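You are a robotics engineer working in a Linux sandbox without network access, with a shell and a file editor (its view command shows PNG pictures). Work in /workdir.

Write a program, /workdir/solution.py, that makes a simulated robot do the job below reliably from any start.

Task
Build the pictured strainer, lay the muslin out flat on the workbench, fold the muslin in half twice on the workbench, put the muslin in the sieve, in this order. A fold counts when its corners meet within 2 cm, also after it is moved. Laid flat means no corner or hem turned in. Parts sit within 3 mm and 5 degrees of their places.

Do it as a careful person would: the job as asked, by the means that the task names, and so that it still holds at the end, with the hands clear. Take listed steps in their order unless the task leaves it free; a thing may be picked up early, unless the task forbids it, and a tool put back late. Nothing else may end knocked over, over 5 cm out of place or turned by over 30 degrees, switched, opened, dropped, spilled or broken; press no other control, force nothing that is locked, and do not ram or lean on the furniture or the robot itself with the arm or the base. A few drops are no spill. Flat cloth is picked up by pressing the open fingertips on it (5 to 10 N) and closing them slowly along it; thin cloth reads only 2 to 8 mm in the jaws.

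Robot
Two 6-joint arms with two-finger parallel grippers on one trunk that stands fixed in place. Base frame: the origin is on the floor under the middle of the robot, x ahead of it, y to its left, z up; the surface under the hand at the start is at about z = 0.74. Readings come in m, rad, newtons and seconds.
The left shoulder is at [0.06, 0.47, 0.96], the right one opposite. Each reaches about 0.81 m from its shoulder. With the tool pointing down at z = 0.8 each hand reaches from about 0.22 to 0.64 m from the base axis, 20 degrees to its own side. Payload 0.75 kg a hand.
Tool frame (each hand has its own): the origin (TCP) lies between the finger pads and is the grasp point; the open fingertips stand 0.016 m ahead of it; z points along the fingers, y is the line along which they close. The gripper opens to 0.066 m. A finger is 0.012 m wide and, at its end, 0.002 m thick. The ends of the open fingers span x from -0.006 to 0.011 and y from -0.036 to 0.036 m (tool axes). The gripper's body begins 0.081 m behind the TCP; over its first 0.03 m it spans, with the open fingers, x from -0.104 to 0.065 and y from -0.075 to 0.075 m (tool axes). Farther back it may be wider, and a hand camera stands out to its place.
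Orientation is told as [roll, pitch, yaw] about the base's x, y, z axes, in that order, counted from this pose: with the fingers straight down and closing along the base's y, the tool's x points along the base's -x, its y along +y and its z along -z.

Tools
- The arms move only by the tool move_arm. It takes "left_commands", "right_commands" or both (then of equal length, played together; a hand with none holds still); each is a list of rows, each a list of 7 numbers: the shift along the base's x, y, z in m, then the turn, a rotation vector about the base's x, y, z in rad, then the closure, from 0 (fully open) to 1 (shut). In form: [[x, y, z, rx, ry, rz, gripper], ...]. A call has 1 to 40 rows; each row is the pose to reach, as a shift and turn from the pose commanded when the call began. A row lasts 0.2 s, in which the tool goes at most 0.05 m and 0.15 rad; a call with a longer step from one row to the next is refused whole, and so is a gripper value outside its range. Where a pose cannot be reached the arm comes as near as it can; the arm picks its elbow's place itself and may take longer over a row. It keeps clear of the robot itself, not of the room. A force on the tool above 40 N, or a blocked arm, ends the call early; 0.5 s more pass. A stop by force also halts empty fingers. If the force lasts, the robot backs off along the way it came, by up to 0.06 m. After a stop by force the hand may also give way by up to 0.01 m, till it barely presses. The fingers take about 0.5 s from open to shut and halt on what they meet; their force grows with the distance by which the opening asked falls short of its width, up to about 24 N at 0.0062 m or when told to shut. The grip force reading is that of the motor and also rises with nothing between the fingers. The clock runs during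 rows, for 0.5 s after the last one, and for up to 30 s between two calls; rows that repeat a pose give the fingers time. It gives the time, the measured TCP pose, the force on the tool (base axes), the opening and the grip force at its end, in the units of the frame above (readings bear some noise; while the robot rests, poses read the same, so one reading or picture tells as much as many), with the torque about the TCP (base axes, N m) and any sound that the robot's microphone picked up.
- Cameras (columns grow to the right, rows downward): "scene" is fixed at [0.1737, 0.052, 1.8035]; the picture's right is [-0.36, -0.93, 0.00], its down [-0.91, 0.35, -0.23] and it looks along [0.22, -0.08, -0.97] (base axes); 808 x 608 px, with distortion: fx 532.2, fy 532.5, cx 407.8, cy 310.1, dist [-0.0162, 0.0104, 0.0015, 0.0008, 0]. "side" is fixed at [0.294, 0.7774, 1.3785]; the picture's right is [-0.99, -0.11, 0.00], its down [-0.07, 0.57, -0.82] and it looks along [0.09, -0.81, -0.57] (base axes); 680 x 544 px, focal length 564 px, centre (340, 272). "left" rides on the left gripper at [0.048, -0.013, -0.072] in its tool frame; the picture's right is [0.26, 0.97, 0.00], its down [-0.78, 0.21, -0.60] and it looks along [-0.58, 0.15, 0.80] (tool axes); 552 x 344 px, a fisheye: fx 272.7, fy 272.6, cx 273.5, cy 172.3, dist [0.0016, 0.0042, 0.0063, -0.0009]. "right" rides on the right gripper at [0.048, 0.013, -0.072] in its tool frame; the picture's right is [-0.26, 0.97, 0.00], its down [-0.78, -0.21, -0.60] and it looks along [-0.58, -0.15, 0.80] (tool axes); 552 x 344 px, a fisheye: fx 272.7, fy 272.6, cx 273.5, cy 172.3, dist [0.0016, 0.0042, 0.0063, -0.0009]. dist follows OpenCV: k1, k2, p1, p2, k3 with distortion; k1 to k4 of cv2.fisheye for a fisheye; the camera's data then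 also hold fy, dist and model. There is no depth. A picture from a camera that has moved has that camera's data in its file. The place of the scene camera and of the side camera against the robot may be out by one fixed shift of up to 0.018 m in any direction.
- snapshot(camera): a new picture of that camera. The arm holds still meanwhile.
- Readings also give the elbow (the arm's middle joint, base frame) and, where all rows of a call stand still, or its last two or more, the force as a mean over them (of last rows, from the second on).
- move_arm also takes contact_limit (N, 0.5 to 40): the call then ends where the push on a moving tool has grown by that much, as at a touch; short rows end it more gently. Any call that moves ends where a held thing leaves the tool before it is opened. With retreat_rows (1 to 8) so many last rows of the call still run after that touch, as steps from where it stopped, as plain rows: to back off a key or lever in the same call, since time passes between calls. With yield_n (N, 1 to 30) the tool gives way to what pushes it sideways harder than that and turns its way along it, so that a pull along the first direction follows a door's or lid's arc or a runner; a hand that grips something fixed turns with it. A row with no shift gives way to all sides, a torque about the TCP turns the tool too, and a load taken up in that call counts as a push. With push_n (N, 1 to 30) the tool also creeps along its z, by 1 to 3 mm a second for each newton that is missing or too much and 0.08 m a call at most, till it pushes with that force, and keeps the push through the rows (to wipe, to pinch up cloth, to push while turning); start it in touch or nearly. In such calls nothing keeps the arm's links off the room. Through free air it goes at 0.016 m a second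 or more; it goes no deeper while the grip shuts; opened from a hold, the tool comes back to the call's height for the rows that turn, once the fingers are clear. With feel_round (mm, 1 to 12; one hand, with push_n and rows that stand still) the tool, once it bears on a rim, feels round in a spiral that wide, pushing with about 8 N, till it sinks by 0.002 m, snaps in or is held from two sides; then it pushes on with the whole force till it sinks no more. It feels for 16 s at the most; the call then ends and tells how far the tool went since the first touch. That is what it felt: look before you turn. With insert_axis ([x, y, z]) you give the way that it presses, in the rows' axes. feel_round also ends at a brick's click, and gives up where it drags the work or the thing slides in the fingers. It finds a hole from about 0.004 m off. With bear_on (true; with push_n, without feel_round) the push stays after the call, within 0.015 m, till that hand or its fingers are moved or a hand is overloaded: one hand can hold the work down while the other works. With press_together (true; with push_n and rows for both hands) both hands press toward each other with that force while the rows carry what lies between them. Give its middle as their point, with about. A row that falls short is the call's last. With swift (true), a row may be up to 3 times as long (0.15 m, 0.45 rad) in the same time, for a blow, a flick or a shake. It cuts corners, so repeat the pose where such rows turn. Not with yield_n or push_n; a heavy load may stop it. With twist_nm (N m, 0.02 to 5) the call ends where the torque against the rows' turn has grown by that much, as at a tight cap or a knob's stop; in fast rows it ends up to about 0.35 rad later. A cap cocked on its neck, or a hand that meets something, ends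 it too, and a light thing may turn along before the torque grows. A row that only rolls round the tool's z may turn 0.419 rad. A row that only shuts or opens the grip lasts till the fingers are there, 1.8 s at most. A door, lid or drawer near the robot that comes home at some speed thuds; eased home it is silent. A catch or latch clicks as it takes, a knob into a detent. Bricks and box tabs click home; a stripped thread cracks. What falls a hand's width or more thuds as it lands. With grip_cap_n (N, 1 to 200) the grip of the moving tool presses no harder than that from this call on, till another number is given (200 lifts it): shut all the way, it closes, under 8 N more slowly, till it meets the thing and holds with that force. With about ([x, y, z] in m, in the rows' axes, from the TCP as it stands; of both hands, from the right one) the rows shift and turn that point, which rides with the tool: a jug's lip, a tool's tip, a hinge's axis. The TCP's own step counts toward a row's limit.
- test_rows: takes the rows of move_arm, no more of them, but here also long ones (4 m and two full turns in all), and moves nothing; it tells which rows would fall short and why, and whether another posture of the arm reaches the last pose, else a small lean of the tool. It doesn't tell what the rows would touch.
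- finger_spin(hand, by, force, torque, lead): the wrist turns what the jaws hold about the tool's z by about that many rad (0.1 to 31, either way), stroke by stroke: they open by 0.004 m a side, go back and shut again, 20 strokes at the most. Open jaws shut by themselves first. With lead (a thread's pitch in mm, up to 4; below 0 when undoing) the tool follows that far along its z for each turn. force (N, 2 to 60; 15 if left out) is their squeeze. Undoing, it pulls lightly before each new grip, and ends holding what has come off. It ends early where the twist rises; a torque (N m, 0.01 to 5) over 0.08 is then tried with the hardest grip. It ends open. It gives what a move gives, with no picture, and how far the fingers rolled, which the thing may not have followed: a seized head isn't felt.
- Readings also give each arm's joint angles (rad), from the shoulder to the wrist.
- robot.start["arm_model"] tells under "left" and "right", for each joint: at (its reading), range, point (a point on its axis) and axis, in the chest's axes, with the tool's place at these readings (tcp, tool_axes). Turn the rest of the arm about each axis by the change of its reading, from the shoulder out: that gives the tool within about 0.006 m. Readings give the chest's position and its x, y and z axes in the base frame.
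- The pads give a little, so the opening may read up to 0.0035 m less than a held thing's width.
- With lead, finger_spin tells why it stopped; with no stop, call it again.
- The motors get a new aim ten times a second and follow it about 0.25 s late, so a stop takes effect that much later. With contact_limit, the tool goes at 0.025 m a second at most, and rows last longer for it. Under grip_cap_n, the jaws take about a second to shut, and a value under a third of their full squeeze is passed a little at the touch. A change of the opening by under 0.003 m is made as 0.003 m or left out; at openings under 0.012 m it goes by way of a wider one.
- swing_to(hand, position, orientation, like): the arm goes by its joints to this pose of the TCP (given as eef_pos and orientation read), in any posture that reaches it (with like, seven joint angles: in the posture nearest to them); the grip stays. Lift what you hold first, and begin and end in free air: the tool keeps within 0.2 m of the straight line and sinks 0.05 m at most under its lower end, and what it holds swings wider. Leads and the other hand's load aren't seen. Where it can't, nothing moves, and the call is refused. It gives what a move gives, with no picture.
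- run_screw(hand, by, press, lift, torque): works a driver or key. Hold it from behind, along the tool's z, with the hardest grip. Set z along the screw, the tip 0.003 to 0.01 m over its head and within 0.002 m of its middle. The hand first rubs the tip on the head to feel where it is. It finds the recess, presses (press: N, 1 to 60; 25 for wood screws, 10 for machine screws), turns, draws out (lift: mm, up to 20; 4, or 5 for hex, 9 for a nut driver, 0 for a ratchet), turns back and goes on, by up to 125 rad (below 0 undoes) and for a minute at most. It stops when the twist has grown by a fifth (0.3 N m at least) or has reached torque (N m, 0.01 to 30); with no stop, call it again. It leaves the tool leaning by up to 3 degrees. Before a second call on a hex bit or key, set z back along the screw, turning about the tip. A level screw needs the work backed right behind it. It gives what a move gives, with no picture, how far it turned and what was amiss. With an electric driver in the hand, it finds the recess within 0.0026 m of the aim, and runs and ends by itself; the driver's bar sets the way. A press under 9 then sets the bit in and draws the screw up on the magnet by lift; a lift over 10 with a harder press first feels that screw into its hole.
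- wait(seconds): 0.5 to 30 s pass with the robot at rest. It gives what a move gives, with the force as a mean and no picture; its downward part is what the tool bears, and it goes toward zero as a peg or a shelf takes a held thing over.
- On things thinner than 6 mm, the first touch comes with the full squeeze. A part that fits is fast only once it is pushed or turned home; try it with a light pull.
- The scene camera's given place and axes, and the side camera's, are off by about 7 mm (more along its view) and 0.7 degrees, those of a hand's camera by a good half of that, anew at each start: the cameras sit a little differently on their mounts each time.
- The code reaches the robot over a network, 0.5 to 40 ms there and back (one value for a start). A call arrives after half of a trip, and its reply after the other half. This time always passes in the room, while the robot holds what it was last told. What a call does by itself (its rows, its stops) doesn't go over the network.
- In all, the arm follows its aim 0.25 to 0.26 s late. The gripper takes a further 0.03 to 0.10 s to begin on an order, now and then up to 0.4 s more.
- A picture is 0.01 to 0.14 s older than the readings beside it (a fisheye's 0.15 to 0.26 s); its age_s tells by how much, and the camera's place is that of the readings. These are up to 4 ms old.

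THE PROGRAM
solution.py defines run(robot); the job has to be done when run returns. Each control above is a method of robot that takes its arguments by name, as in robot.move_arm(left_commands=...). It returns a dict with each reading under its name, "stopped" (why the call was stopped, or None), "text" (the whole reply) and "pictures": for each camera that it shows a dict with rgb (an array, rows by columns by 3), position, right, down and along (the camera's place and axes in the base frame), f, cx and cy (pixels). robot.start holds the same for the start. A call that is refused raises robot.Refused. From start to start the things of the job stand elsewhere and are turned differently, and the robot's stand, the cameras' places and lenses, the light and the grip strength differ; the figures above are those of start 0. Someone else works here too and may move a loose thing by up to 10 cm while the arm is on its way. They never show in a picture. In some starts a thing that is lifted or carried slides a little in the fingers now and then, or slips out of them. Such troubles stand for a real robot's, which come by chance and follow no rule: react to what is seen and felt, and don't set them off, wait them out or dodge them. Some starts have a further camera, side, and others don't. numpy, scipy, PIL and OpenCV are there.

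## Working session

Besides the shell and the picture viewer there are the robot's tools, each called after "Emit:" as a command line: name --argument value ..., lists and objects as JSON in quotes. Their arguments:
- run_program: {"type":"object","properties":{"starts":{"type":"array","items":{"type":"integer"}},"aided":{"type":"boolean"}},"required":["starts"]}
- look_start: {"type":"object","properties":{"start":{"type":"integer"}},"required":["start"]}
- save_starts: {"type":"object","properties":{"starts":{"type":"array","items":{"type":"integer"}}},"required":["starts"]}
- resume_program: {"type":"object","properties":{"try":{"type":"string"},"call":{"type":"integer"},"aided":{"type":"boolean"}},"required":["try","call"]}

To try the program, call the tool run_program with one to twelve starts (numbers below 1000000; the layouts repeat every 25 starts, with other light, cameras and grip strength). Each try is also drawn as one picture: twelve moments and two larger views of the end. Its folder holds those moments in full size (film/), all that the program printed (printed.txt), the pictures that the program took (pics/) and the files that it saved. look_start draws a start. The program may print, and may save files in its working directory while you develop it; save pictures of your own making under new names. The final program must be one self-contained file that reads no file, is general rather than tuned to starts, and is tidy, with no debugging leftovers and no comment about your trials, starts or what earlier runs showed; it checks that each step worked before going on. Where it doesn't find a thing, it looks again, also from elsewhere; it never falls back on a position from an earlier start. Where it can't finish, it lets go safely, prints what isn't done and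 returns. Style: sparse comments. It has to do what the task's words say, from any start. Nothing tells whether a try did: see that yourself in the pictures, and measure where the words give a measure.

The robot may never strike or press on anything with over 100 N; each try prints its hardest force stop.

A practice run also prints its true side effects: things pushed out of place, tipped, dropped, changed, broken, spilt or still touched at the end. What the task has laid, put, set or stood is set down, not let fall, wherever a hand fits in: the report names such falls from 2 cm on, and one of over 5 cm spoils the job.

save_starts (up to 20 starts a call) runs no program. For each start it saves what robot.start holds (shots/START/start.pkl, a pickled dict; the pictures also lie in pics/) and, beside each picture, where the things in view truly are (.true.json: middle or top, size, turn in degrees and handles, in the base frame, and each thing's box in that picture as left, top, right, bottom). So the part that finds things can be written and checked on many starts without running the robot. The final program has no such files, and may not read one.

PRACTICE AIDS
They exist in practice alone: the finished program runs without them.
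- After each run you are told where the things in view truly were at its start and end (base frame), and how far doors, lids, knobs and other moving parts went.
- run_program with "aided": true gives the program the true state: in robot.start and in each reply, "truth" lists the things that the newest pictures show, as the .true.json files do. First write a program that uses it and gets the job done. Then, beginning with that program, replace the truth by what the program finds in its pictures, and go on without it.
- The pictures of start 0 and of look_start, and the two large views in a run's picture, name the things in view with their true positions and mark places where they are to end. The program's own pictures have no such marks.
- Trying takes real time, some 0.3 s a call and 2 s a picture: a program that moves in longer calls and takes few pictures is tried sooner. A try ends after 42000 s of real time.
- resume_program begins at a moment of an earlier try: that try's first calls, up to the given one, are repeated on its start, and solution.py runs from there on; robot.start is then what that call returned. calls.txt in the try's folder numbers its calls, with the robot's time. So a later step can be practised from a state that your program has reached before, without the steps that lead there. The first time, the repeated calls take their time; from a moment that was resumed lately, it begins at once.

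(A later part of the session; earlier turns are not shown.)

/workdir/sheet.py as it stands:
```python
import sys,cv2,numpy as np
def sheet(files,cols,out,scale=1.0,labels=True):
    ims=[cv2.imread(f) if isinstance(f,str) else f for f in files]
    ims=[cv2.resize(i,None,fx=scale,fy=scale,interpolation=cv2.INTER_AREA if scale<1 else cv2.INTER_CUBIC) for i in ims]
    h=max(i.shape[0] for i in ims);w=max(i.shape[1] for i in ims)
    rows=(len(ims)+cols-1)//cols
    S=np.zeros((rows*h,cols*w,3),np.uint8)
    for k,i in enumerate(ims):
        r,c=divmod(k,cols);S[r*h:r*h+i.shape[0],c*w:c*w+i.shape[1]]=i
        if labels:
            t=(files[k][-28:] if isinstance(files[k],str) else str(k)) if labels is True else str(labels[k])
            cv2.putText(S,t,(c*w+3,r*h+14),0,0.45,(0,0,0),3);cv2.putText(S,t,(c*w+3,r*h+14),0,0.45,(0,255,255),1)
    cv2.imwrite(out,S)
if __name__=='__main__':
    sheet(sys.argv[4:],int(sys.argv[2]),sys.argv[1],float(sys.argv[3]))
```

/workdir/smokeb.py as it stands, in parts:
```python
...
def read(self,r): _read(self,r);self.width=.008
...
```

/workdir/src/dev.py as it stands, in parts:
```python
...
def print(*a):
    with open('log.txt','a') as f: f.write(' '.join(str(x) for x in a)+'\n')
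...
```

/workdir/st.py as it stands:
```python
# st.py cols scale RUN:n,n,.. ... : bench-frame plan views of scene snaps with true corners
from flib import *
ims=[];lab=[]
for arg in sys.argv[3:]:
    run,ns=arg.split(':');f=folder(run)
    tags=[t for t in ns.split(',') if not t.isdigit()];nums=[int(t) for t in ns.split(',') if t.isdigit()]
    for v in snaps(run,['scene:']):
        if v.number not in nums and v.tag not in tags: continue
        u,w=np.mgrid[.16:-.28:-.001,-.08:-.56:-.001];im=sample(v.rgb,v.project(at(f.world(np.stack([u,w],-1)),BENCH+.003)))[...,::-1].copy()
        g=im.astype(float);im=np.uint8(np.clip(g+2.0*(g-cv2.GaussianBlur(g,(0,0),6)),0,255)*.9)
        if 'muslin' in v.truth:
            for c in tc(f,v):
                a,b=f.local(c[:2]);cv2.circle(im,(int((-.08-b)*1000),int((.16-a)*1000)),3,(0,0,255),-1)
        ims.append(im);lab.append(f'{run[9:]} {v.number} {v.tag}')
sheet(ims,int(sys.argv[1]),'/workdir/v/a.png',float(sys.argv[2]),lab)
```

```bash
cd /workdir && cat src/build.py
```

```text
RACK = [(-0.126, w) for w in (-0.15, -0.09, -0.03, 0.03)]
SEAT = BOARD + 0.111
DEPTH = SOCKET_TOP - SOCKET_FLOOR
CORNERS = ((1, -1), (1, 1), (-1, -1), (-1, 1))
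GRIP = 0.049
LEVEL = [0.01, 0.01, 0.0015, 0.006, 0.006, 0.05]
RING = Outline.join([circle(DEPTH * UP, 0.0111, RISE, 48), circle(DEPTH * UP, 0.0168, STEP, 48)])


def leaning(p, yaw, lean):
    return frame(spin(2, yaw) @ spin(1, -lean) @ DOWN, p)


def strain_at(arm, T, rise):
    """How awkward it is for an arm to work at a pose and above it: stretched out, or with its wrist nearly straight."""
    cost = 0.0
    for P in (T, shifted(T, rise * UP)):
        q = arm.ik(P)
        if not arm.reaches(P, 0.03) or q[4] < 0.33:
            return np.inf
        cost = max(cost, 0.7 * (0.95 - q[2]), 0.5 * (0.6 - q[4]))
    return cost


def plumb(T, p):
    """T stood upright at p by the least turn."""
    axis = np.cross(T[:3, 2], UP)
    return frame(rot(unit(axis) * np.arcsin(min(norm(axis), 1))) @ T[:3, :3], p)


def sieve_hull(T):
    return apply(T, np.vstack([square(SIEVE, z, STEP).points for z in (0, SIEVE_TALL)]))


class Builder:
    def __init__(self, job):
        self.job, self.rig = job, job.rig
        self.planted, self.racked, self.taken = [], list(RACK), {}

    def slot(self, place):
        return apply(self.job.board, [*place, 0])

    def socket(self, corner):
        return apply(self.job.stand, [corner[0] * SOCKET, corner[1] * SOCKET, SOCKET_FLOOR])

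    def behind_legs(self, view, hidden):
        for corner in self.planted:
            cover(view, leg_hull(frame(np.eye(3), self.socket(corner))), hidden)
        return hidden

    def see_held_leg(self, view, arm, held):
        """The leg's pose in the hand, where it may have slid or pivoted about the closing line."""
        across = unit(np.cross([0, 1, 0], held[:3, 2]))
        leg = arm.pose @ frame(np.column_stack([across, np.cross(held[:3, 2], across), held[:3, 2]]), held[:3, 3])
        fits = []
        for shift, slide, pivot in ((0.002, 0.007, 0.04), (0.007, 0.025, 0.3)):
            fits.append(fit_leg(view, leg, inv(held)[2, 3], (shift, 0.002), slide, (0.04, pivot)))
            if fits[0][1] > 0.8:
                break
        leg, seen = fits[0] if fits[-1][1] < fits[0][1] + 0.1 else fits[-1]
        return inv(arm.pose) @ leg, seen

    def see_ring(self, view, floor, hidden, span):
        ring, seen = settle_on(view, RING, frame(np.eye(3), floor), [0.003] * 2 + [1e-5] * 4, [(span, 0.0005)] * 2 + [FIXED] * 4, hidden, (3, 2))
        return ring[:3, 3], seen

    def see_socket(self, view, corner, hidden, span):
        """Where the hand's camera has a socket's floor, or None."""
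        middle = [corner[0] * SOCKET, corner[1] * SOCKET, SOCKET_FLOOR]
        pivot = frame(np.eye(3), middle)
        grid = [(span, 0.0015), (span, 0.0015), FIXED, FIXED, FIXED, (4 * span, 0.012)]
        both = Outline.join([STAND_EDGES.moved(inv(pivot)), RING])
        rough, share = settle_on(view, both, self.job.stand @ pivot, [0.01, 0.01, 0.0005, 0.003, 0.003, 0.05], grid, self.behind_legs(view, hidden))
        floor, seen = self.see_ring(view, rough[:3, 3], hidden, 0.0015)
        trace_build('  socket', view.number, round(share, 2), round(seen, 2), (rough[:3, 3] - self.socket(corner)) * 1000)
        if share + seen < 0.8:
            return None
        self.job.stand = level(flat(rough @ inv(pivot)), BOARD)
        return floor if seen > 0.4 else rough[:3, 3]

    def things(self, but=None):
        """Points on the legs that stand about."""
        feet = [self.socket(c) for c in self.planted] + [self.slot(p) for p in self.racked if p != but]
        return np.reshape([p + z * UP for p in feet for z in (0.04, 0.06, 0.08, 0.1, 0.115)], (-1, 3))

    def best_yaw(self, arm, foot, lean, things):
        """Cost and yaw of the best way to have a leaning hand round a leg that stands at a place."""
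        ways = [(np.inf, 0.0)]
        for aside in np.arange(-1.0, 1.01, 0.2):
            T = leaning(foot + GRIP * UP, arm.bearing(foot) + aside, lean)
            cost = strain_at(arm, T, 0.09)
            if np.isfinite(cost):
                room = min(clearance(shifted(T, z * UP), things) for z in (0, 0.02))
                ways.append((cost + 0.2 * abs(aside) + 30 * max(0.02 - room, 0), arm.bearing(foot) + aside))
        return min(ways)

    def plan_leg(self, corner):
        """Arm, place in the rack, lean and yaw for taking a leg to a socket."""
        ways = []
        for arm in self.rig.arms:
            for lean in np.arange(0.1, 0.8, 0.06):
                cost = self.best_yaw(arm, self.socket(corner), lean, self.things())[0] + 0.5 * lean + 2 * max(lean - 0.45, 0)
                for place in self.racked * bool(np.isfinite(cost)):
                    more, yaw = self.best_yaw(arm, self.slot(place), lean, self.things(place))
                    ways.append((cost + 0.5 * more, arm, place, lean, yaw))
        best = min(ways, key=lambda way: way[0], default=[np.inf])
        if not np.isfinite(best[0]):
            raise Failure('no leg is in reach for one of the sockets')
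        trace_build('corner', corner, best[1].name, round(best[3], 2), self.rig.clock, best[0])
        return best[1:]

    def clear_off(self, arm, width=0.046):
        self.rig.jaws({arm: width})
        self.rig.go(arm, shifted(arm.pose, max(BOARD + LEG + 0.03 - arm.p[2], 0.01) * UP))

    def take_leg(self, arm, foot, yaw, lean):
        """Grips a standing leg and lifts it; gives its pose in the hand."""
        rig, leg = self.rig, frame(rotz(yaw), foot)
        above = leaning(foot + (LEG + 0.03) * UP, yaw, lean)
        rig.go(arm, shifted(arm.pose, max(above[2, 3] - arm.p[2], 0) * UP), above, step=0.048, grip=0.35)
        for span in (0.012, 0.004):
            view = rig.look(arm)
            leg, seen = fit_leg(view, leg, 0.0, (span, span), 0.004, (0.0, 0.0), 0.012)
            if seen < 0.6:
                askew = fit_leg(view, frame(rotz(yaw), foot), 0.006, (0.004, 0.004), 0.004, (0.24, 0.24), 0.012)
                leg, seen = askew if askew[1] > seen + 0.08 else (leg, seen)
            trace_build('  leg seen', round(seen, 2), (leg[:3, 3] - foot) * 1000)
            if seen < 0.45:
                return None
            grasp = leaning(at(apply(leg, GRIP * UP), foot[2] + GRIP), yaw, lean)
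            if apart(arm.pose, grasp)[0] > 0.002:
                rig.go(arm, shifted(grasp, max(arm.p[2] - grasp[2, 3], 0) * UP), grasp, step=0.025)
        rig.jaws({arm: 0}, 3)
        if not 0.014 < arm.width < 0.022:
            return None
        held, self.taken[arm] = inv(arm.pose) @ leg, arm.pose
        held = nudge([0, 0, 0, np.arctan(held[1, 2] / held[2, 2]), 0, 0]) @ held
        held[1, 3] = 0
        rig.go(arm, shifted(arm.pose, 0.025 * UP), step=0.012)
        return held

    def survey_socket(self, arm, held, corner, lean):
        """Holds the leg over or beside its socket, where the hand's camera sees the ring; gives the socket's floor."""
        rig, floor = self.rig, self.socket(corner)
        cost, yaw = self.best_yaw(arm, floor, lean, self.things())
        if not np.isfinite(cost):
            return None
        view = rig.look(arm)
        hidden = cover(view, leg_hull(arm.pose @ held), fingers(view))
        over = plumb(level([0, 0, yaw - yaw_and_tilt(arm.pose)[0]]) @ arm.pose @ held, floor + 0.052 * UP) @ inv(held)

        def merit(T):
            pixels = view.project(apply(arm.pose @ inv(T), RING.points + floor))
            return np.mean(view.inside(pixels, 8) & (sample(hidden, pixels[None])[0] == 0)) - 4 * apart(T, over)[0]

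        spots = [shifted(over, rotz(yaw) @ [a, b, 0]) for a in np.arange(-0.03, 0.021, 0.01) for b in np.arange(-0.03, 0.031, 0.01)]
        spot = max((T for T in spots if arm.reaches(T, 0.02) and gap_to(T, self.things()) > 0.014), key=merit, default=over)
        path = np.linspace((arm.pose @ held)[:3, 3], (spot @ held)[:3, 3], 30)
        crowded = norm((path[:, None] - self.things())[..., :2]).min(initial=1.0) < 0.045
        lifted = shifted(arm.pose, max(BOARD + (LEG + 0.025 if crowded else 0.065) - path[0, 2], 0) * UP)
        rig.go(arm, lifted, shifted(spot, ((lifted - spot)[2, 3] if crowded else 0.008) * UP), spot)
        view = rig.look(arm)
        return self.see_socket(view, corner, cover(view, leg_hull(arm.pose @ held), fingers(view)), 0.012)

    def align_leg(self, arm, held, floor, aside, corner):
        """Brings the held leg plumb over a socket, with an offset; gives its pose in the hand and the pose it is to have."""
        leg = plumb(arm.pose @ held, floor)
        self.rig.go(arm, *(shifted(leg, z * UP) @ inv(held) for z in (0.052, DEPTH + 0.016)), step=0.02)
        for k in range(7):
            view = self.rig.look(arm)
            held, seen = self.see_held_leg(view, arm, held)
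            if arm.width < 0.014 or seen < 0.4:
                return None
            now = arm.pose @ held
            ring, sure = self.see_ring(view, floor, cover(view, leg_hull(now), fingers(view)), 0.005)
            floor = ring if sure > 0.45 else floor
            leg, off = plumb(now, floor + aside), now[:3, 3] - floor - aside
            trace_build('  hover', view.number, round(seen, 2), round(sure, 2), 'off', off * 1000, 'held', held[:3, 3] * 1000, 'tilt', np.degrees(now[:2, 2]), dev_leg(self, view, corner))
            if k == 6 or (norm(off[:2]) < 0.0006 + 0.0001 * k and DEPTH + 0.002 < off[2] < DEPTH + 0.013 and norm(now[:2, 2]) < 0.02):
                return held, leg
            self.rig.ease_down(arm, shifted(leg, (DEPTH + 0.007) * UP) @ inv(held))

    def sink_leg(self, arm, held, leg):
        """Works the held leg down with a light, circling push, since a hard one wedges it; gives how high its foot stays."""
        def height():
            return (arm.pose @ held - leg)[2, 3]

        for _ in range(4):
            top = height()
            radius = np.array([-0.004, 0.002] if top > DEPTH - 0.006 else [-0.002, 0.001])
            helix = [[*toward(0.9 * k) * radius * min(0.5 + k / 10, 1, 14 - k), max(top - 0.002 - 0.0005 * k, 0)] for k in range(15)]
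            self.rig.play({arm: [shifted(leg, rotz(arm.bearing(arm.p)) @ d) @ inv(held) for d in helix]}, forces={arm: [-1.5 * UP] * 15})
            held = self.see_held_leg(self.rig.look(arm), arm, held)[0]
            trace_build('  felt', (arm.pose @ held - leg)[:3, 3] * 1000)
            if height() < 0.006 or top - height() < 0.002:
                break
        return height()

    def insert_leg(self, arm, held, corner, lean):
        """Gets the held leg's foot into a socket; gives the pose that it is to have and its height above that, or None if it is lost."""
        for aside in (0.0, 0.0, 0.0015, -0.0015, 0.0, 0.003, -0.003, 0.0):
            floor = self.survey_socket(arm, held, corner, lean)
            if floor is None and arm.width > 0.014:
                self.job.relocate()
            aside *= at(toward(arm.bearing(arm.p)), 0.0)
            aligned = floor is not None and self.align_leg(arm, held, floor, aside, corner)
            if arm.width < 0.014:
                return None
            if aligned:
                held, leg = aligned
                self.rig.go(arm, shifted(leg, (DEPTH - 0.01) * UP) @ inv(held), step=0.004, gain=0)
                trace_build('  probe', (arm.pose @ held - leg)[:3, 3] * 1000)
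                height = self.sink_leg(arm, held, shifted(leg, -aside))
                if height < DEPTH - 0.005:
                    return shifted(leg, -aside), height
                self.rig.go(arm, shifted(leg, (DEPTH + 0.016) * UP) @ inv(held), step=0.008)
        raise Failure('a leg does not go into its socket')

    def plant_leg(self, arm, held, corner, lean):
        rig, inserted = self.rig, self.insert_leg(arm, held, corner, lean)
        if inserted is None:
            return False
        leg, height = inserted
        for k in range(3):
            rig.jaws({arm: 0.026}, 2)
            if height < 0.009 or k == 2:
                break
            T, seen = fit_leg(rig.look(arm), shifted(leg, height / 2 * UP), DEPTH, (0.005, 0.005), height / 2 + 0.004, (0.1, 0.1), DEPTH)
            trace_build('  caged', round(seen, 2), (T - leg)[2, 3] * 1000)
            if seen < 0.5 or T[2, 3] - leg[2, 3] < 0.007:
                break
            rig.jaws({arm: 0}, 2)
            height = self.sink_leg(arm, inv(arm.pose) @ T, leg)
        self.clear_off(arm)
        return self.stands(arm, leg)

    def stands(self, arm, leg):
        """Whether a leg stands at its place, as the hand's camera has it from above or from further back."""
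        middle, back = apply(leg, LEG / 2 * UP), -toward(arm.bearing(arm.p))
        for away in (0.0, 0.13, 0.18):
            if away:
                self.rig.go(arm, shifted(arm.pose, 0.02 * UP), peer(arm, middle + at(away * back, 0.2), middle))
            T, seen = fit_leg(self.rig.look(arm), leg, 0.0, (0.004 + 0.02 * away,) * 2, 0.025, (0.06, 0.06), DEPTH)
            trace_build('  planted', round(seen, 2), (T[:3, 3] - leg[:3, 3]) * 1000, np.degrees(T[:2, 2]), away)
            if seen > 0.6 and abs(T[2, 3] - leg[2, 3]) < 0.015:
                return True
        return False

    def legs(self):
        missed = []
        while len(self.planted) < 4:
            corner = CORNERS[len(self.planted)]
            arm, place, lean, yaw = self.plan_leg(corner)
            self.job.park(self.rig.other(arm))
            held = self.take_leg(arm, self.slot(place), yaw, lean)
            if held is not None or missed.count(place) > 1:
                self.racked.remove(place)
            if held is not None and self.plant_leg(arm, held, corner, lean):
                self.planted.append(corner)
            else:
                missed.append(place)
                self.clear_off(arm)
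                self.job.relocate()

    def see_sieve(self, view, T, grid, sigma, hidden):
        return settle_on(view, sieve_outline(apply(inv(T), view.eye)), T, sigma, grid, hidden, (6, 4, 3, 2))

    def sieve_grips(self, sieve):
        """Ways to carry the sieve by a wall: cost, arm, its pose in the sieve, and the sieve's quarter turns on the legs."""
        seat = shifted(self.job.stand, (SEAT - BOARD) * UP)
        legs = np.array([self.socket(c)[:2] for c in self.planted])
        for arm in self.rig.arms:
            for wall in range(4):
                for yaw in (0, np.pi):
                    local = quarter(wall) @ frame(rotz(yaw), [0, SIEVE - SIEVE_WALL / 2, SIEVE_TALL - 0.003])
                    for k in range(4):
                        ends = [sieve @ local, seat @ quarter(k) @ local]
                        twist = [abs(wrap(heading(T[:, 0]) - arm.bearing(T[:3, 3]))) for T in ends]
                        if max(twist) < 1.4 and norm(legs - ends[0][:2, 3]).min() > 0.11:
                            for lean in np.arange(0, 0.8, 0.06):
                                hand = leaning(np.zeros(3), 0, lean)
                                cost = 0.5 * strain_at(arm, ends[0] @ hand, 0.15) + strain_at(arm, ends[1] @ hand, 0.05)
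                                yield cost + 0.6 * lean + 0.1 * sum(twist) + 0.3 * apart(*ends)[1], arm, local @ hand, k

    def watch(self, arms, sieve, span):
        """Poses of the sieve and the stand from the scene camera and some hands' cameras together."""
        views = [self.rig.look(arm) for arm in arms] + [self.rig.look()]
        masks = [fingers(view) for view in views]
        grid = [(span, 0.002)] * 3 + [(4 * span, 0.015)] * 2 + [FIXED]
        sieve, _ = self.see_sieve(views[0], sieve, grid, [0.005] * 3 + [0.03] * 3, masks[0])
        stand, sights = self.job.stand, []
        for k, (view, mask) in enumerate(zip(views, masks)):
            def eye(x, k=k, view=view):
                return inv(view.pose @ nudge(x[9 + 6 * k:15 + 6 * k]))

            def base(x, eye=eye):
                return eye(x) @ stand @ level(x[6:9])

            under = cover(view, sieve_hull(sieve), mask.copy())
            sights += [(view, sieve_outline(apply(inv(sieve), view.eye)), mask, lambda x, eye=eye: eye(x) @ sieve @ nudge(x)),
                       (view, STAND_EDGES, self.behind_legs(view, under.copy()), base)]
            if view.fisheye:
                sights.append((view, legs_outline(apply(inv(stand), view.eye)), under, base))
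        sigma = [0.005] * 3 + [0.03] * 3 + [0.003, 0.003, 0.02] + ([0.002] * 3 + [0.008] * 3) * len(arms) + [0.0005] * 6
        x, _, found = refine(sights, np.zeros(len(sigma)), sigma, (6, 4, 3, 2))
        self.job.stand = stand @ level(x[6:9])
        self.counts = [len(f[0]) for f in found]
        self.view = views[-1]
        return sieve @ nudge(x)

    def misplaced(self, sieve):
        """How far each of the sieve's holes is from its place on the legs."""
        seat = shifted(self.job.stand, (SEAT - BOARD) * UP)
        seat = seat @ quarter(round(heading((inv(seat) @ sieve)[:, 0]) / (np.pi / 2)))
        holes = at(np.array(CORNERS) * SOCKET, 0.0)
        E = inv(seat) @ sieve
        trace_build('  watch', self.view.number, self.counts, 'off', (sieve - seat)[:3, 3] * 1000, np.degrees(rotvec(E[:3, :3])), dev_sieve(self, self.view))
        return seat, apply(sieve, holes) - apply(seat, holes)

    def take_sieve(self):
        """Grips the sieve by a wall; gives the arm, its pose in the sieve, and the sieve's quarter turns on the legs."""
        rig = self.rig
        sieve, seen = find_sieve(rig.look())
        cost, arm, local, turns = min(self.sieve_grips(sieve), key=lambda way: way[0], default=[np.inf] * 4)
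        if not np.isfinite(cost):
            return None
        trace_build('sieve', seen, arm.name, cost, local[:3, 3], turns, rig.clock)
        rig.go(arm, shifted(sieve @ local, 0.17 * UP), shifted(sieve @ local, 0.1 * UP), step=0.048, grip=0.45)
        for height in (0.032, 0.0):
            view = rig.look(arm)
            new, seen = self.see_sieve(view, sieve, [(0.012, 0.001), (0.012, 0.001), FIXED, FIXED, FIXED, (0.036, 0.006)], LEVEL, fingers(view))
            trace_build('  seen', seen, (new - sieve)[:3, 3] * 1000, np.degrees(rotvec(new[:3, :3] @ sieve[:3, :3].T)))
            if seen < (0.28 if apart(new, sieve)[0] < 0.004 + 0.1 * height else 0.48):
                break
            sieve = new
            rig.go(arm, shifted(sieve @ local, (arm.pose - sieve @ local)[2, 3] * UP), shifted(sieve @ local, height * UP), step=0.01 + height / 2)
            if rig.halted:
                break
        else:
            rig.jaws({arm: 0}, 3)
            trace_build('  width', arm.width)
            if 0.004 < arm.width < 0.013:
                self.taken[arm] = arm.pose
                return arm, inv(sieve) @ arm.pose, turns
        self.clear_off(arm, 0.036)
        return None

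    def lower_sieve(self, arms, local, aside):
        """Lines the held sieve up over the legs and works it down part of the way; gives its seat, its offsets and the hand's pose in it."""
        arm = arms[1]
        for i in range(6):
            sieve = self.watch(arms, arm.pose @ inv(local), 0.004 if i else 0.008)
            seat, off = self.misplaced(sieve)
            local = inv(sieve) @ arm.pose
            if norm((off - aside)[:, :2]).max() < 0.0015 + 0.0002 * i and np.ptp(off[:, 2]) < 0.004 and off[:, 2].max() < 0.04:
                break
            self.rig.ease_down(arm, shifted(seat, aside + 0.033 * UP) @ local)
        goal = shifted(seat, aside + 0.005 * UP)
        self.rig.go(arm, goal @ local, step=0.005, gain=0)
        for radius in (0.0035, 0.006, 0.0):
            sieve = self.watch(arms, arm.pose @ inv(local), 0.008)
            seat, off = self.misplaced(sieve)
            if off[:, 2].max() < 0.013 or not radius:
                return seat, off, inv(sieve) @ arm.pose
            circling = [level(radius * min(k / 4, 1, 5 - k / 4) * np.r_[toward(0.9 * k), 4 * np.sin(0.55 * k)]) for k in range(1, 21)]
            self.rig.play({arm: [goal @ T @ local for T in circling]}, gain=0)

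    def mount_sieve(self, arm, local, turns):
        """Sets the held sieve on the legs while the other hand's camera watches; tells whether it sits."""
        rig, stand, watcher = self.rig, self.job.stand, self.rig.other(arm)
        rig.go(arm, shifted(arm.pose, 0.03 * UP), shifted(arm.pose, 0.16 * UP), step=0.02)
        if arm.width < 0.004:
            self.clear_off(arm)
            return False
        post = peer(watcher, apply(stand, [-0.26, 0.2 * watcher.side, 0.26]), apply(stand, [0, 0, 0.07]))
        rig.move({arm: [shifted(stand, (SEAT - BOARD + 0.048) * UP) @ quarter(turns) @ local], watcher: [post]})
        for k in range(9):
            if arm.width < 0.004:
                break
            seat, off, local = self.lower_sieve((watcher, arm), local, 0.003 * (k > 0) * at(toward(1.4 + 2.4 * k), 0.0))
            if off[:, 2].max() < 0.013:
                rig.go(arm, shifted(seat, -0.001 * UP) @ local, step=0.005, gain=0)
                rig.jaws({arm: 0.036}, 2)
                rig.go(arm, shifted(arm.pose, 0.08 * UP))
                sieve = self.watch((watcher, arm), seat, 0.006)
                seat, off = self.misplaced(sieve)
                if np.abs(off[:, 2]).max() < 0.009 and norm(off[:, :2]).max() < 0.008:
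                    return True
                rig.go(arm, sieve @ local, step=0.025)
                rig.jaws({arm: 0}, 3)
            rig.go(arm, shifted(arm.pose, 0.025 * UP), shifted(seat, 0.04 * UP) @ local, step=0.01)
        else:
            raise Failure('the sieve does not go on the legs')
        self.clear_off(arm)
        return False

    def sieve(self):
        for _ in range(8):
            self.job.relocate()
            hold = self.take_sieve()
            if hold and self.mount_sieve(*hold):
                self.job.park()
                trace_build('  end', dev_sieve(self, self.rig.look()), [dev_leg(self, None, c)[1:] for c in CORNERS])
                return
        raise Failure('the sieve is not on the legs')

    def work(self):
        self.job.calibrate()
        dev_save(self.job)
        self.legs()
        self.sieve()

    def put_down(self):
        """Takes a part that is still in a hand back to where it was taken from."""
        for arm, T in self.taken.items():
            if arm.grip == 1 and arm.width > 0.004:
                self.job.park(self.rig.other(arm))
                self.rig.go(arm, *(shifted(P, (SEAT + 0.1 - P[2, 3]) * UP) for P in (arm.pose, T)), shifted(T, 0.03 * UP), step=0.025)
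                self.rig.go(arm, T, step=0.006, gain=0)
                self.clear_off(arm, 0.036)
```

```bash
cd /workdir && cat runs/067_start38/build.txt | head -60; cat runs/067_start38/log.txt | head -20; cat flib.py; cat eg.sh
```

```text
corner (1, -1) left 0.46 53.2 0.4238152440710205
  leg seen 0.54 [ 1.2186 -7.4791 -3.3608]
  leg seen 0.87 [ 1.558  -0.5731 -1.3218]
  socket 21 0.68 0.78 [-1.6764  2.9161 -0.3003]
  hover 22 0.91 0.9 off [-0.5481  0.2162 44.8744] held [20.8553  0.7589 46.9601] tilt [-0.6983  0.7921] ('TRUE', array([-1.6, -0.6, 44.5]), 0)
  hover 23 0.9 0.88 off [ 1.2914  0.3166 31.4269] held [20.9821  0.7055 46.9109] tilt [-0.1969 -0.0594] ('TRUE', array([ 0.4, -0.9, 30.5]), 0)
  hover 24 0.93 0.88 off [ 0.1468  0.557  29.6204] held [20.9965  0.7045 46.9046] tilt [0.0843 0.1386] ('TRUE', array([-0.5,  0.2, 28.5]), 1)
  probe [ 0.8431 -0.6839 14.3093]
  felt [ 1.7014 -2.2806  1.6506]
  planted 0.8 [-3.3699  1.1445 -0.1643] [ 1.1928 -0.3598] 0.0
corner (1, 1) left 0.1 82.7 0.19833631766212384
  leg seen 0.93 [-2.0321  1.8191  0.2146]
  leg seen 0.81 [ 1.0951 -1.0665 -0.1041]
  socket 30 0.78 0.96 [ 0.49   -1.7732 -0.275 ]
  hover 31 0.86 0.83 off [ 0.5579  2.0549 40.342 ] held [ 9.6729  2.1523 48.1692] tilt [ 1.7213 -3.3776] ('TRUE', array([ 2.9, -2.5, 38.5]), 5)
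  hover 32 0.78 0.82 off [ 0.2808 -0.7211 32.7384] held [10.0468  1.9048 45.1752] tilt [-2.9106 -0.107 ] ('TRUE', array([ 2. , -1.4, 28.5]), 1)
  hover 33 0.81 0.92 off [-0.3481 -0.6995 28.6437] held [ 9.947   2.0562 45.8713] tilt [-0.1701 -0.0249] ('TRUE', array([ 4. , -1.6, 24.5]), 3)
  probe [ 1.5104 -1.0392 22.4145]
  felt [ 1.6123 -0.3717 20.6738]
  socket 36 0.25 0.39 [-0.9754 -5.4073  0.1231]
relocate 0.215625 0.8409090909090909 [-217.501   514.1799] [-0.2526  1.3316]
  socket 39 0.28 0.38 [-6.3511 -9.373  -0.1087]
relocate 0.25625 0.8333333333333334 [-225.229   484.8893] [-0.2538  1.3143]
  socket 42 0.2 0.28 [ -6.5132 -12.6447   0.0475]
relocate 0.20625 0.8257575757575758 [-213.7486  437.1899] [-0.2894  1.3387]
  socket 45 0.1 0.15 [  6.0284 -10.7007   0.0197]
relocate 0.909375 0.7196969696969697 [0. 0.] [-0.2849  1.0554]
  socket 48 0.71 0.89 [-2.8752 -2.7832 -0.3862]
  hover 49 0.88 0.69 off [-8.3419 -2.0585 33.6266] held [19.7654  0.9371 49.8963] tilt [3.9532 3.9771] ('TRUE', array([   1. , -171. ,   33.5]), 6)
  hover 50 0.93 0.71 off [-3.3107  0.7068 27.4728] held [19.7108  1.0319 50.6825] tilt [-0.0156 -0.1265] ('TRUE', array([   1.2, -175. ,   28.5]), 1)
  hover 51 0.94 0.72 off [ 0.7415  0.4832 30.7797] held [19.7562  1.081  50.6711] tilt [ 0.0743 -0.1706] ('TRUE', array([   2.4, -178.9,   31.5]), 1)
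  hover 52 0.93 0.84 off [ 0.9292  1.3106 31.6096] held [19.7375  1.0704 50.6727] tilt [-0.1309 -0.1311] ('TRUE', array([   2.4, -178.9,   32.5]), 0)
  hover 53 0.96 0.81 off [ 0.52   -0.2321 30.7591] held [19.7233  1.108  50.6764] tilt [-0.289   0.0587] ('TRUE', array([   1.4, -178. ,   31.5]), 0)
  probe [ 0.5481 -0.0761 13.7995]
  felt [4.2552 1.7241 4.2367]
  planted 0.88 [-1.8222 -0.9014  1.2841] [0.1774 0.1771] 0.0
corner (-1, -1) left 0.1 159.2 2.0152164597836277
  leg seen 0.86 [ 0.2538 -3.0706 -0.0601]
  leg seen 0.94 [ 0.4857 -0.0182 -1.4009]
  socket 59 0.42 0.46 [-1.3988  2.9435 -1.4972]
  hover 60 0.93 0.0 off [-0.5985  1.4044 39.7986] held [ 8.3162  0.0552 49.9915] tilt [0.0112 0.7924] ('TRUE', array([175.2,  -0. ,  -0.5]), 0)
  hover 61 0.94 0.0 off [ 1.0234 -0.001  31.1444] held [ 8.2159  0.1769 49.9681] tilt [ 0.0605 -0.0523] ('TRUE', array([175.2,  -0. ,  -0.5]), 0)
  hover 62 0.94 0.0 off [ 1.045   1.0624 30.929 ] held [ 8.3514  0.1351 49.994 ] tilt [ 0.0975 -0.2342] ('TRUE', array([175.2,  -0. ,  -0.5]), 0)
  hover 63 0.93 0.0 off [ 0.0034 -0.5063 33.0698] held [ 8.2843  0.1485 50.0184] tilt [-0.0121  0.2719] ('TRUE', array([175.2,  -0. ,  -0.5]), 0)
  probe [ 0.0034 -0.5063 33.0698]
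  felt [ 3.4743 -3.0641 22.8203]
  felt [ 1.9756 -1.2419 22.7087]
  socket 67 0.53 0.58 [ 3.1574 -1.592  -1.4028]
  hover 68 0.96 0.04 off [-0.1421 -1.1808 38.6594] held [ 8.0984  0.2875 50.0269] tilt [-0.4661 -0.1449] ('TRUE', array([175.2,  -0. ,  -0.5]), 0)
  hover 69 0.97 0.0 off [-0.5027  1.0021 30.2358] held [ 8.1874  0.2473 50.0212] tilt [0.4483 0.0287] ('TRUE', array([175.2,  -0. ,  -0.5]), 0)
  hover 70 0.93 0.0 off [ 0.5083 -1.3629 31.1489] held [ 7.9543  0.3675 50.0125] tilt [-0.2989  0.1556] ('TRUE', array([175.2,  -0. ,  -0.5]), 0)
  hover 71 0.95 0.0 off [-0.4487 -0.5189 29.7582] held [ 8.3384  0.2451 50.0343] tilt [0.25   0.0559] ('TRUE', array([175.2,  -0. ,  -0.5]), 0)
  probe [ 0.4913  0.7909 26.3783]
  felt [ 2.683  -0.9555 15.8583]
  felt [ 2.5634 -1.0405 15.8459]
  caged 0.49 -0.38184674002805785
  planted 0.95 [-2.4132 -2.1584  3.6005] [2.4291 1.1618] 0.0
corner (-1, 1) left 0.1 239.2 1.76603570861278
  leg seen 0.82 [ 3.8682 -3.4146 -1.1559]
  leg seen 0.85 [ 0.2972  0.8822 -0.9182]
   SHORT 179.6 ease_down<align_leg<insert_l left row 10: the arm would meet the
   SHORT 214.0 insert_leg<plant_leg<legs<wo left row 2: the arm would meet the 
   SHORT 258.7 insert_leg<plant_leg<legs<wo left row 1: the arm would meet the 
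   SHORT 288.2 ease_down<align_leg<insert_l left row 8: the arm would meet the 
   SHORT 333.4 ease_down<align_leg<insert_l left row 10: the arm would meet the
   SHORT 340.8 ease_down<align_leg<insert_l left row 8: the arm would meet the 
   SHORT 371.1 ease_down<align_leg<insert_l left row 7: the arm would meet the 
   SHORT 425.1 ease_down<align_leg<insert_l left row 9: the arm would meet the 
   SHORT 480.1 insert_leg<plant_leg<legs<wo left row 1: the arm would meet the 
   SHORT 509.6 ease_down<align_leg<insert_l left row 7: the arm would meet the 
   SHORT 563.5 ease_down<align_leg<insert_l left row 9: the arm would meet the 
FAIL Failure('a leg does not go into its socket') [('run', 2686), ('work', 1753), ('legs', 1601), ('plant_leg', 1563), ('insert_leg', 1560)]
Not done: building the strainer, laying the muslin out flat, folding it in half twice, putting it in the sieve (a leg does not go into its socket).
DONE 623
# offline Folder from a run's built.pkl
import sys,os,pickle,glob,json,numpy as np
P=print
from sheet import sheet
_src=open('/workdir/mock.py').read()
exec(open('/workdir/solution.py').read().replace('def run(robot)','def run_(robot)'))
exec(_src[_src.index('class Mock'):_src.index('robot=Mock()')])
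print=P
def folder(run):
    global n;n=int(run.split("start")[1])%25
    job=Job(Mock());load_state(job,f'/workdir/runs/{run}/built.pkl');f=Folder(job);f.G=job.stand@inv(true_stand());return f
def snaps(run,tags):
    for n in sorted(glob.glob(f'/workdir/runs/{run}/snap*.pkl')):
        cam,tag,pic,T=pickle.load(open(n,'rb'))
        if any(t in cam+':'+tag for t in tags):
            v=View(pic);v.pose=pic.get('pose',v.pose);v.truth={t['name']:t for t in T[::-1]};v.number=int(n[-7:-4]);v.tag=tag;v.cam=cam;v.state=pic.get('state');yield v
def tc(f,v):
    m=np.array(v.truth['muslin']['own_corners']);c=apply(f.G,m);c[:,2]=m[:,2];return c
def sync(f,v):
    s=v.truth.get('drip stand') or v.truth.get('sieve')
    if s and 'centre' in s: f.job.stand=f.G@level([*s['centre'][:2],np.radians(s['yaw']+90)],BOARD)
#!/bin/bash
# endgame summary
cd /workdir
for d in runs/$1_start*; do echo -n "== ${d##*start}: "; grep -E "^built|RAW1|FOLD2|END|half|shade|scooped|FAIL|behind|sieve|Not" $d/log.txt | tr -s ' ' | sed -E 's/ home.*//; s/\[ /[/g; s/np.(float|int)64//g; s/^(FOLD2|END) [0-9]+ \[[^]]*\]/\1/' | cut -c1-110 | tr '\n' ';'; echo; done
```

```bash
cd /workdir && grep -n "DEPTH\b\|SOCKET_TOP\|SOCKET_FLOOR" src/parts.py | head -5; python3 - <<'E'
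import glob,re
# retries: 'felt' followed by 'socket'
for f in sorted(glob.glob('/workdir/runs/*/build.txt')):
    L=open(f).read().splitlines()
    for i in range(len(L)-1):
        if L[i].startswith('  felt') and L[i+1].startswith('  socket'):
            print(f.split('/')[-2],L[i].strip(),L[i+1].split()[1:4])
E
cat smokeb.py | head -30; sed -n 1,60p src/edges.py | head -5; grep -n "^def \|^class " src/edges.py src/parts.py
```

```text
4:SOCKET, SOCKET_TOP = 0.0884, 0.0293
5:SOCKET_FLOOR = 0.006
21:    hole, ring = circle([SOCKET, SOCKET, SOCKET_TOP], 0.0105, RISE), circle([SOCKET, SOCKET, SOCKET_TOP], 0.0168, RISE)
62:    feet = [quarter(k) @ frame(np.eye(3), [SOCKET, SOCKET, SOCKET_FLOOR]) for k in range(4)]
030_start13 felt [-0.9936  1.4158 18.7967] ['55', '0.71', '0.94']
030_start13 felt [-0.2397 -0.7691 24.9477] ['78', '0.67', '0.67']
030_start15 felt [ 2.6852  2.1719 23.5627] ['51', '0.53', '0.87']
031_start14 felt [ 5.2627 -2.2334 19.0555] ['57', '0.65', '0.84']
031_start14 felt [ 5.8855 -2.9359 19.3262] ['64', '0.73', '0.99']
031_start14 felt [ 1.5264 -0.114  20.2887] ['69', '0.74', '0.94']
046_start1 felt [-2.586   0.2709 21.967 ] ['48', '0.73', '0.85']
057_start34 felt [-2.8123  1.9185 24.7393] ['57', '0.68', '0.79']
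057_start42 felt [-2.6695  1.6959 25.9721] ['57', '0.74', '0.96']
063_start34 felt [-1.8945  1.7802 25.2016] ['60', '0.73', '0.77']
066_start41 felt [-0.3272 -0.0068 23.3372] ['38', '0.76', '0.95']
067_start33 felt [-0.8563  0.106  25.3009] ['65', '0.77', '0.91']
067_start38 felt [ 1.6123 -0.3717 20.6738] ['36', '0.25', '0.39']
067_start38 felt [ 1.9756 -1.2419 22.7087] ['67', '0.53', '0.58']
067_start38 felt [ 3.3635 -1.9041 23.7919] ['86', '0.8', '0.84']
067_start38 felt [ 3.8955 -0.5789 27.1867] ['96', '0.81', '0.93']
067_start38 felt [ 2.7798  0.7129 26.286 ] ['106', '0.69', '0.8']
067_start38 felt [ 2.344   0.1945 28.8278] ['117', '0.78', '0.86']
067_start38 felt [ 4.3487  1.6726 29.045 ] ['128', '0.73', '0.83']
067_start38 felt [ 1.7242  2.0583 22.3455] ['135', '0.81', '0.95']
067_start38 felt [ 3.8999  1.2641 28.2848] ['146', '0.83', '0.94']
from flib import *
import random,traceback,collections
os.makedirs('/tmp/mock_start0',exist_ok=True);os.chdir('/tmp/mock_start0')
run=sys.argv[1];f=folder(run);pool=collections.defaultdict(list)
for v in snaps(run,[':']): pool[v.cam,v.tag].append(v);pool[v.cam,None].append(v)
cnt=collections.Counter()
def look(self,arm=None,tag=''):
    cam=arm.name if arm else 'scene';tag=tag or sys._getframe(1).f_code.co_name
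    L=pool[cam,tag] or pool[cam,None];v=L[cnt[cam,tag]%len(L)];cnt[cam,tag]+=1;LOG.append(1)
    if isinstance(v.truth,dict): v.truth=list(v.truth.values())
    note_truth(v.truth);return v
Rig.look=look
job=f.job;b=Builder(job);job.park()
def T(name,fn):
    try: r=fn();P(name,'ok',type(r).__name__);return r
    except Failure as e: P(name,'Failure',e)
    except Exception: traceback.print_exc()
arm,place,lean,yaw=b.plan_leg(CORNERS[0])
for p in RACK[:3]: T('take',lambda:b.take_leg(arm,b.slot(p)+[.004,0,0],yaw,lean))
g=leaning(b.slot(place)+GRIP*UP,yaw,lean);job.rig.go(arm,g);held=inv(g)@frame(rotz(yaw),b.slot(place));b.racked.remove(place)
T('survey',lambda:b.survey_socket(arm,held,CORNERS[0],lean))
b.racked=[];b.planted=list(CORNERS[:3]);job.rig.go(arm,g)
T('survey',lambda:b.survey_socket(arm,held,CORNERS[3],lean))
b.planted=list(CORNERS)
T('take_sieve',b.take_sieve)
sieve,seen=find_sieve(pool['scene','take_sieve'][0])
cost,arm,local,turns=min(b.sieve_grips(sieve),key=lambda w:w[0])
_read=Arm.read
def read(self,r): _read(self,r);self.width=.008
Arm.read=read


RISE, RIDGE, STEP = 0, 1, 2


src/edges.py:6:class Outline:
src/edges.py:29:def circle(centre, radius, kind, n=24):
src/edges.py:35:def line(a, b, out, kind, n=20):
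src/edges.py:40:def quarter(k):
src/edges.py:44:def square(half, z, kind, trim=0.0, n=20):
src/edges.py:49:def shade(view):
src/edges.py:56:def trace(view, T, outline):
src/edges.py:66:def response(view, px, n, kind, offsets):
src/edges.py:84:def match(view, T, outline, reach, hidden=None):
src/edges.py:104:def misfit(view, T, found):
src/edges.py:109:def nudge(x):
src/edges.py:113:def solve(residual, x, sigma, weight, scale, rounds=4):
src/edges.py:125:def refine(sights, x, sigma, reaches=(5, 3, 2)):
src/edges.py:141:def sweep(view, poses, outline, hidden=None):
src/edges.py:169:def fingers(view):
src/parts.py:12:def level(x, z=0.0):
src/parts.py:16:def flat(T):
src/parts.py:20:def stand_outline():
src/parts.py:27:def board_outline():
src/parts.py:36:def sieve_outline(eye):
src/parts.py:47:def leg_outline(eye, buried=0.0):
src/parts.py:60:def legs_outline(eye):
src/parts.py:66:def node_shift(view, leg, span):
src/parts.py:76:def fit_leg(view, leg, pivot, shift, slide, tilt, buried=0.0):
src/parts.py:101:def cover(view, points, mask=None):
src/parts.py:110:def leg_hull(T):
src/parts.py:114:def settle_on(view, outline, T, sigma, grid, hidden=None, reaches=(4, 3, 2)):
src/parts.py:132:def tints(view):
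src/parts.py:143:def ramp(value, low, high):
src/parts.py:147:def disc_mean(image, inner, outer):
src/parts.py:154:def peak(score):
src/parts.py:158:def locate(view, outline, guess, z, span, turn, hidden=None, step=0.003):
src/parts.py:170:def upright(T):
src/parts.py:176:def find_stand(view):
src/parts.py:185:def find_sieve(view, z=BOARD):
```

```bash
cd /workdir && python3 st.py 2 1.5 067_start38:33 067_start38:34 067_start38:35 067_start38:36
```

```text
Traceback (most recent call last):
  File "/workdir/st.py", line 5, in <module>
    run,ns=arg.split(':');f=folder(run)
                            ~~~~~~^^^^^
  File "/workdir/flib.py", line 11, in folder
    job=Job(Mock());load_state(job,f'/workdir/runs/{run}/built.pkl');f=Folder(job);f.G=job.stand@inv(true_stand());return f
                    ~~~~~~~~~~^^^^^^^^^^^^^^^^^^^^^^^^^^^^^^^^^^^^^^
  File "<string>", line 2554, in load_state
FileNotFoundError: [Errno 2] No such file or directory: '/workdir/runs/067_start38/built.pkl'
```

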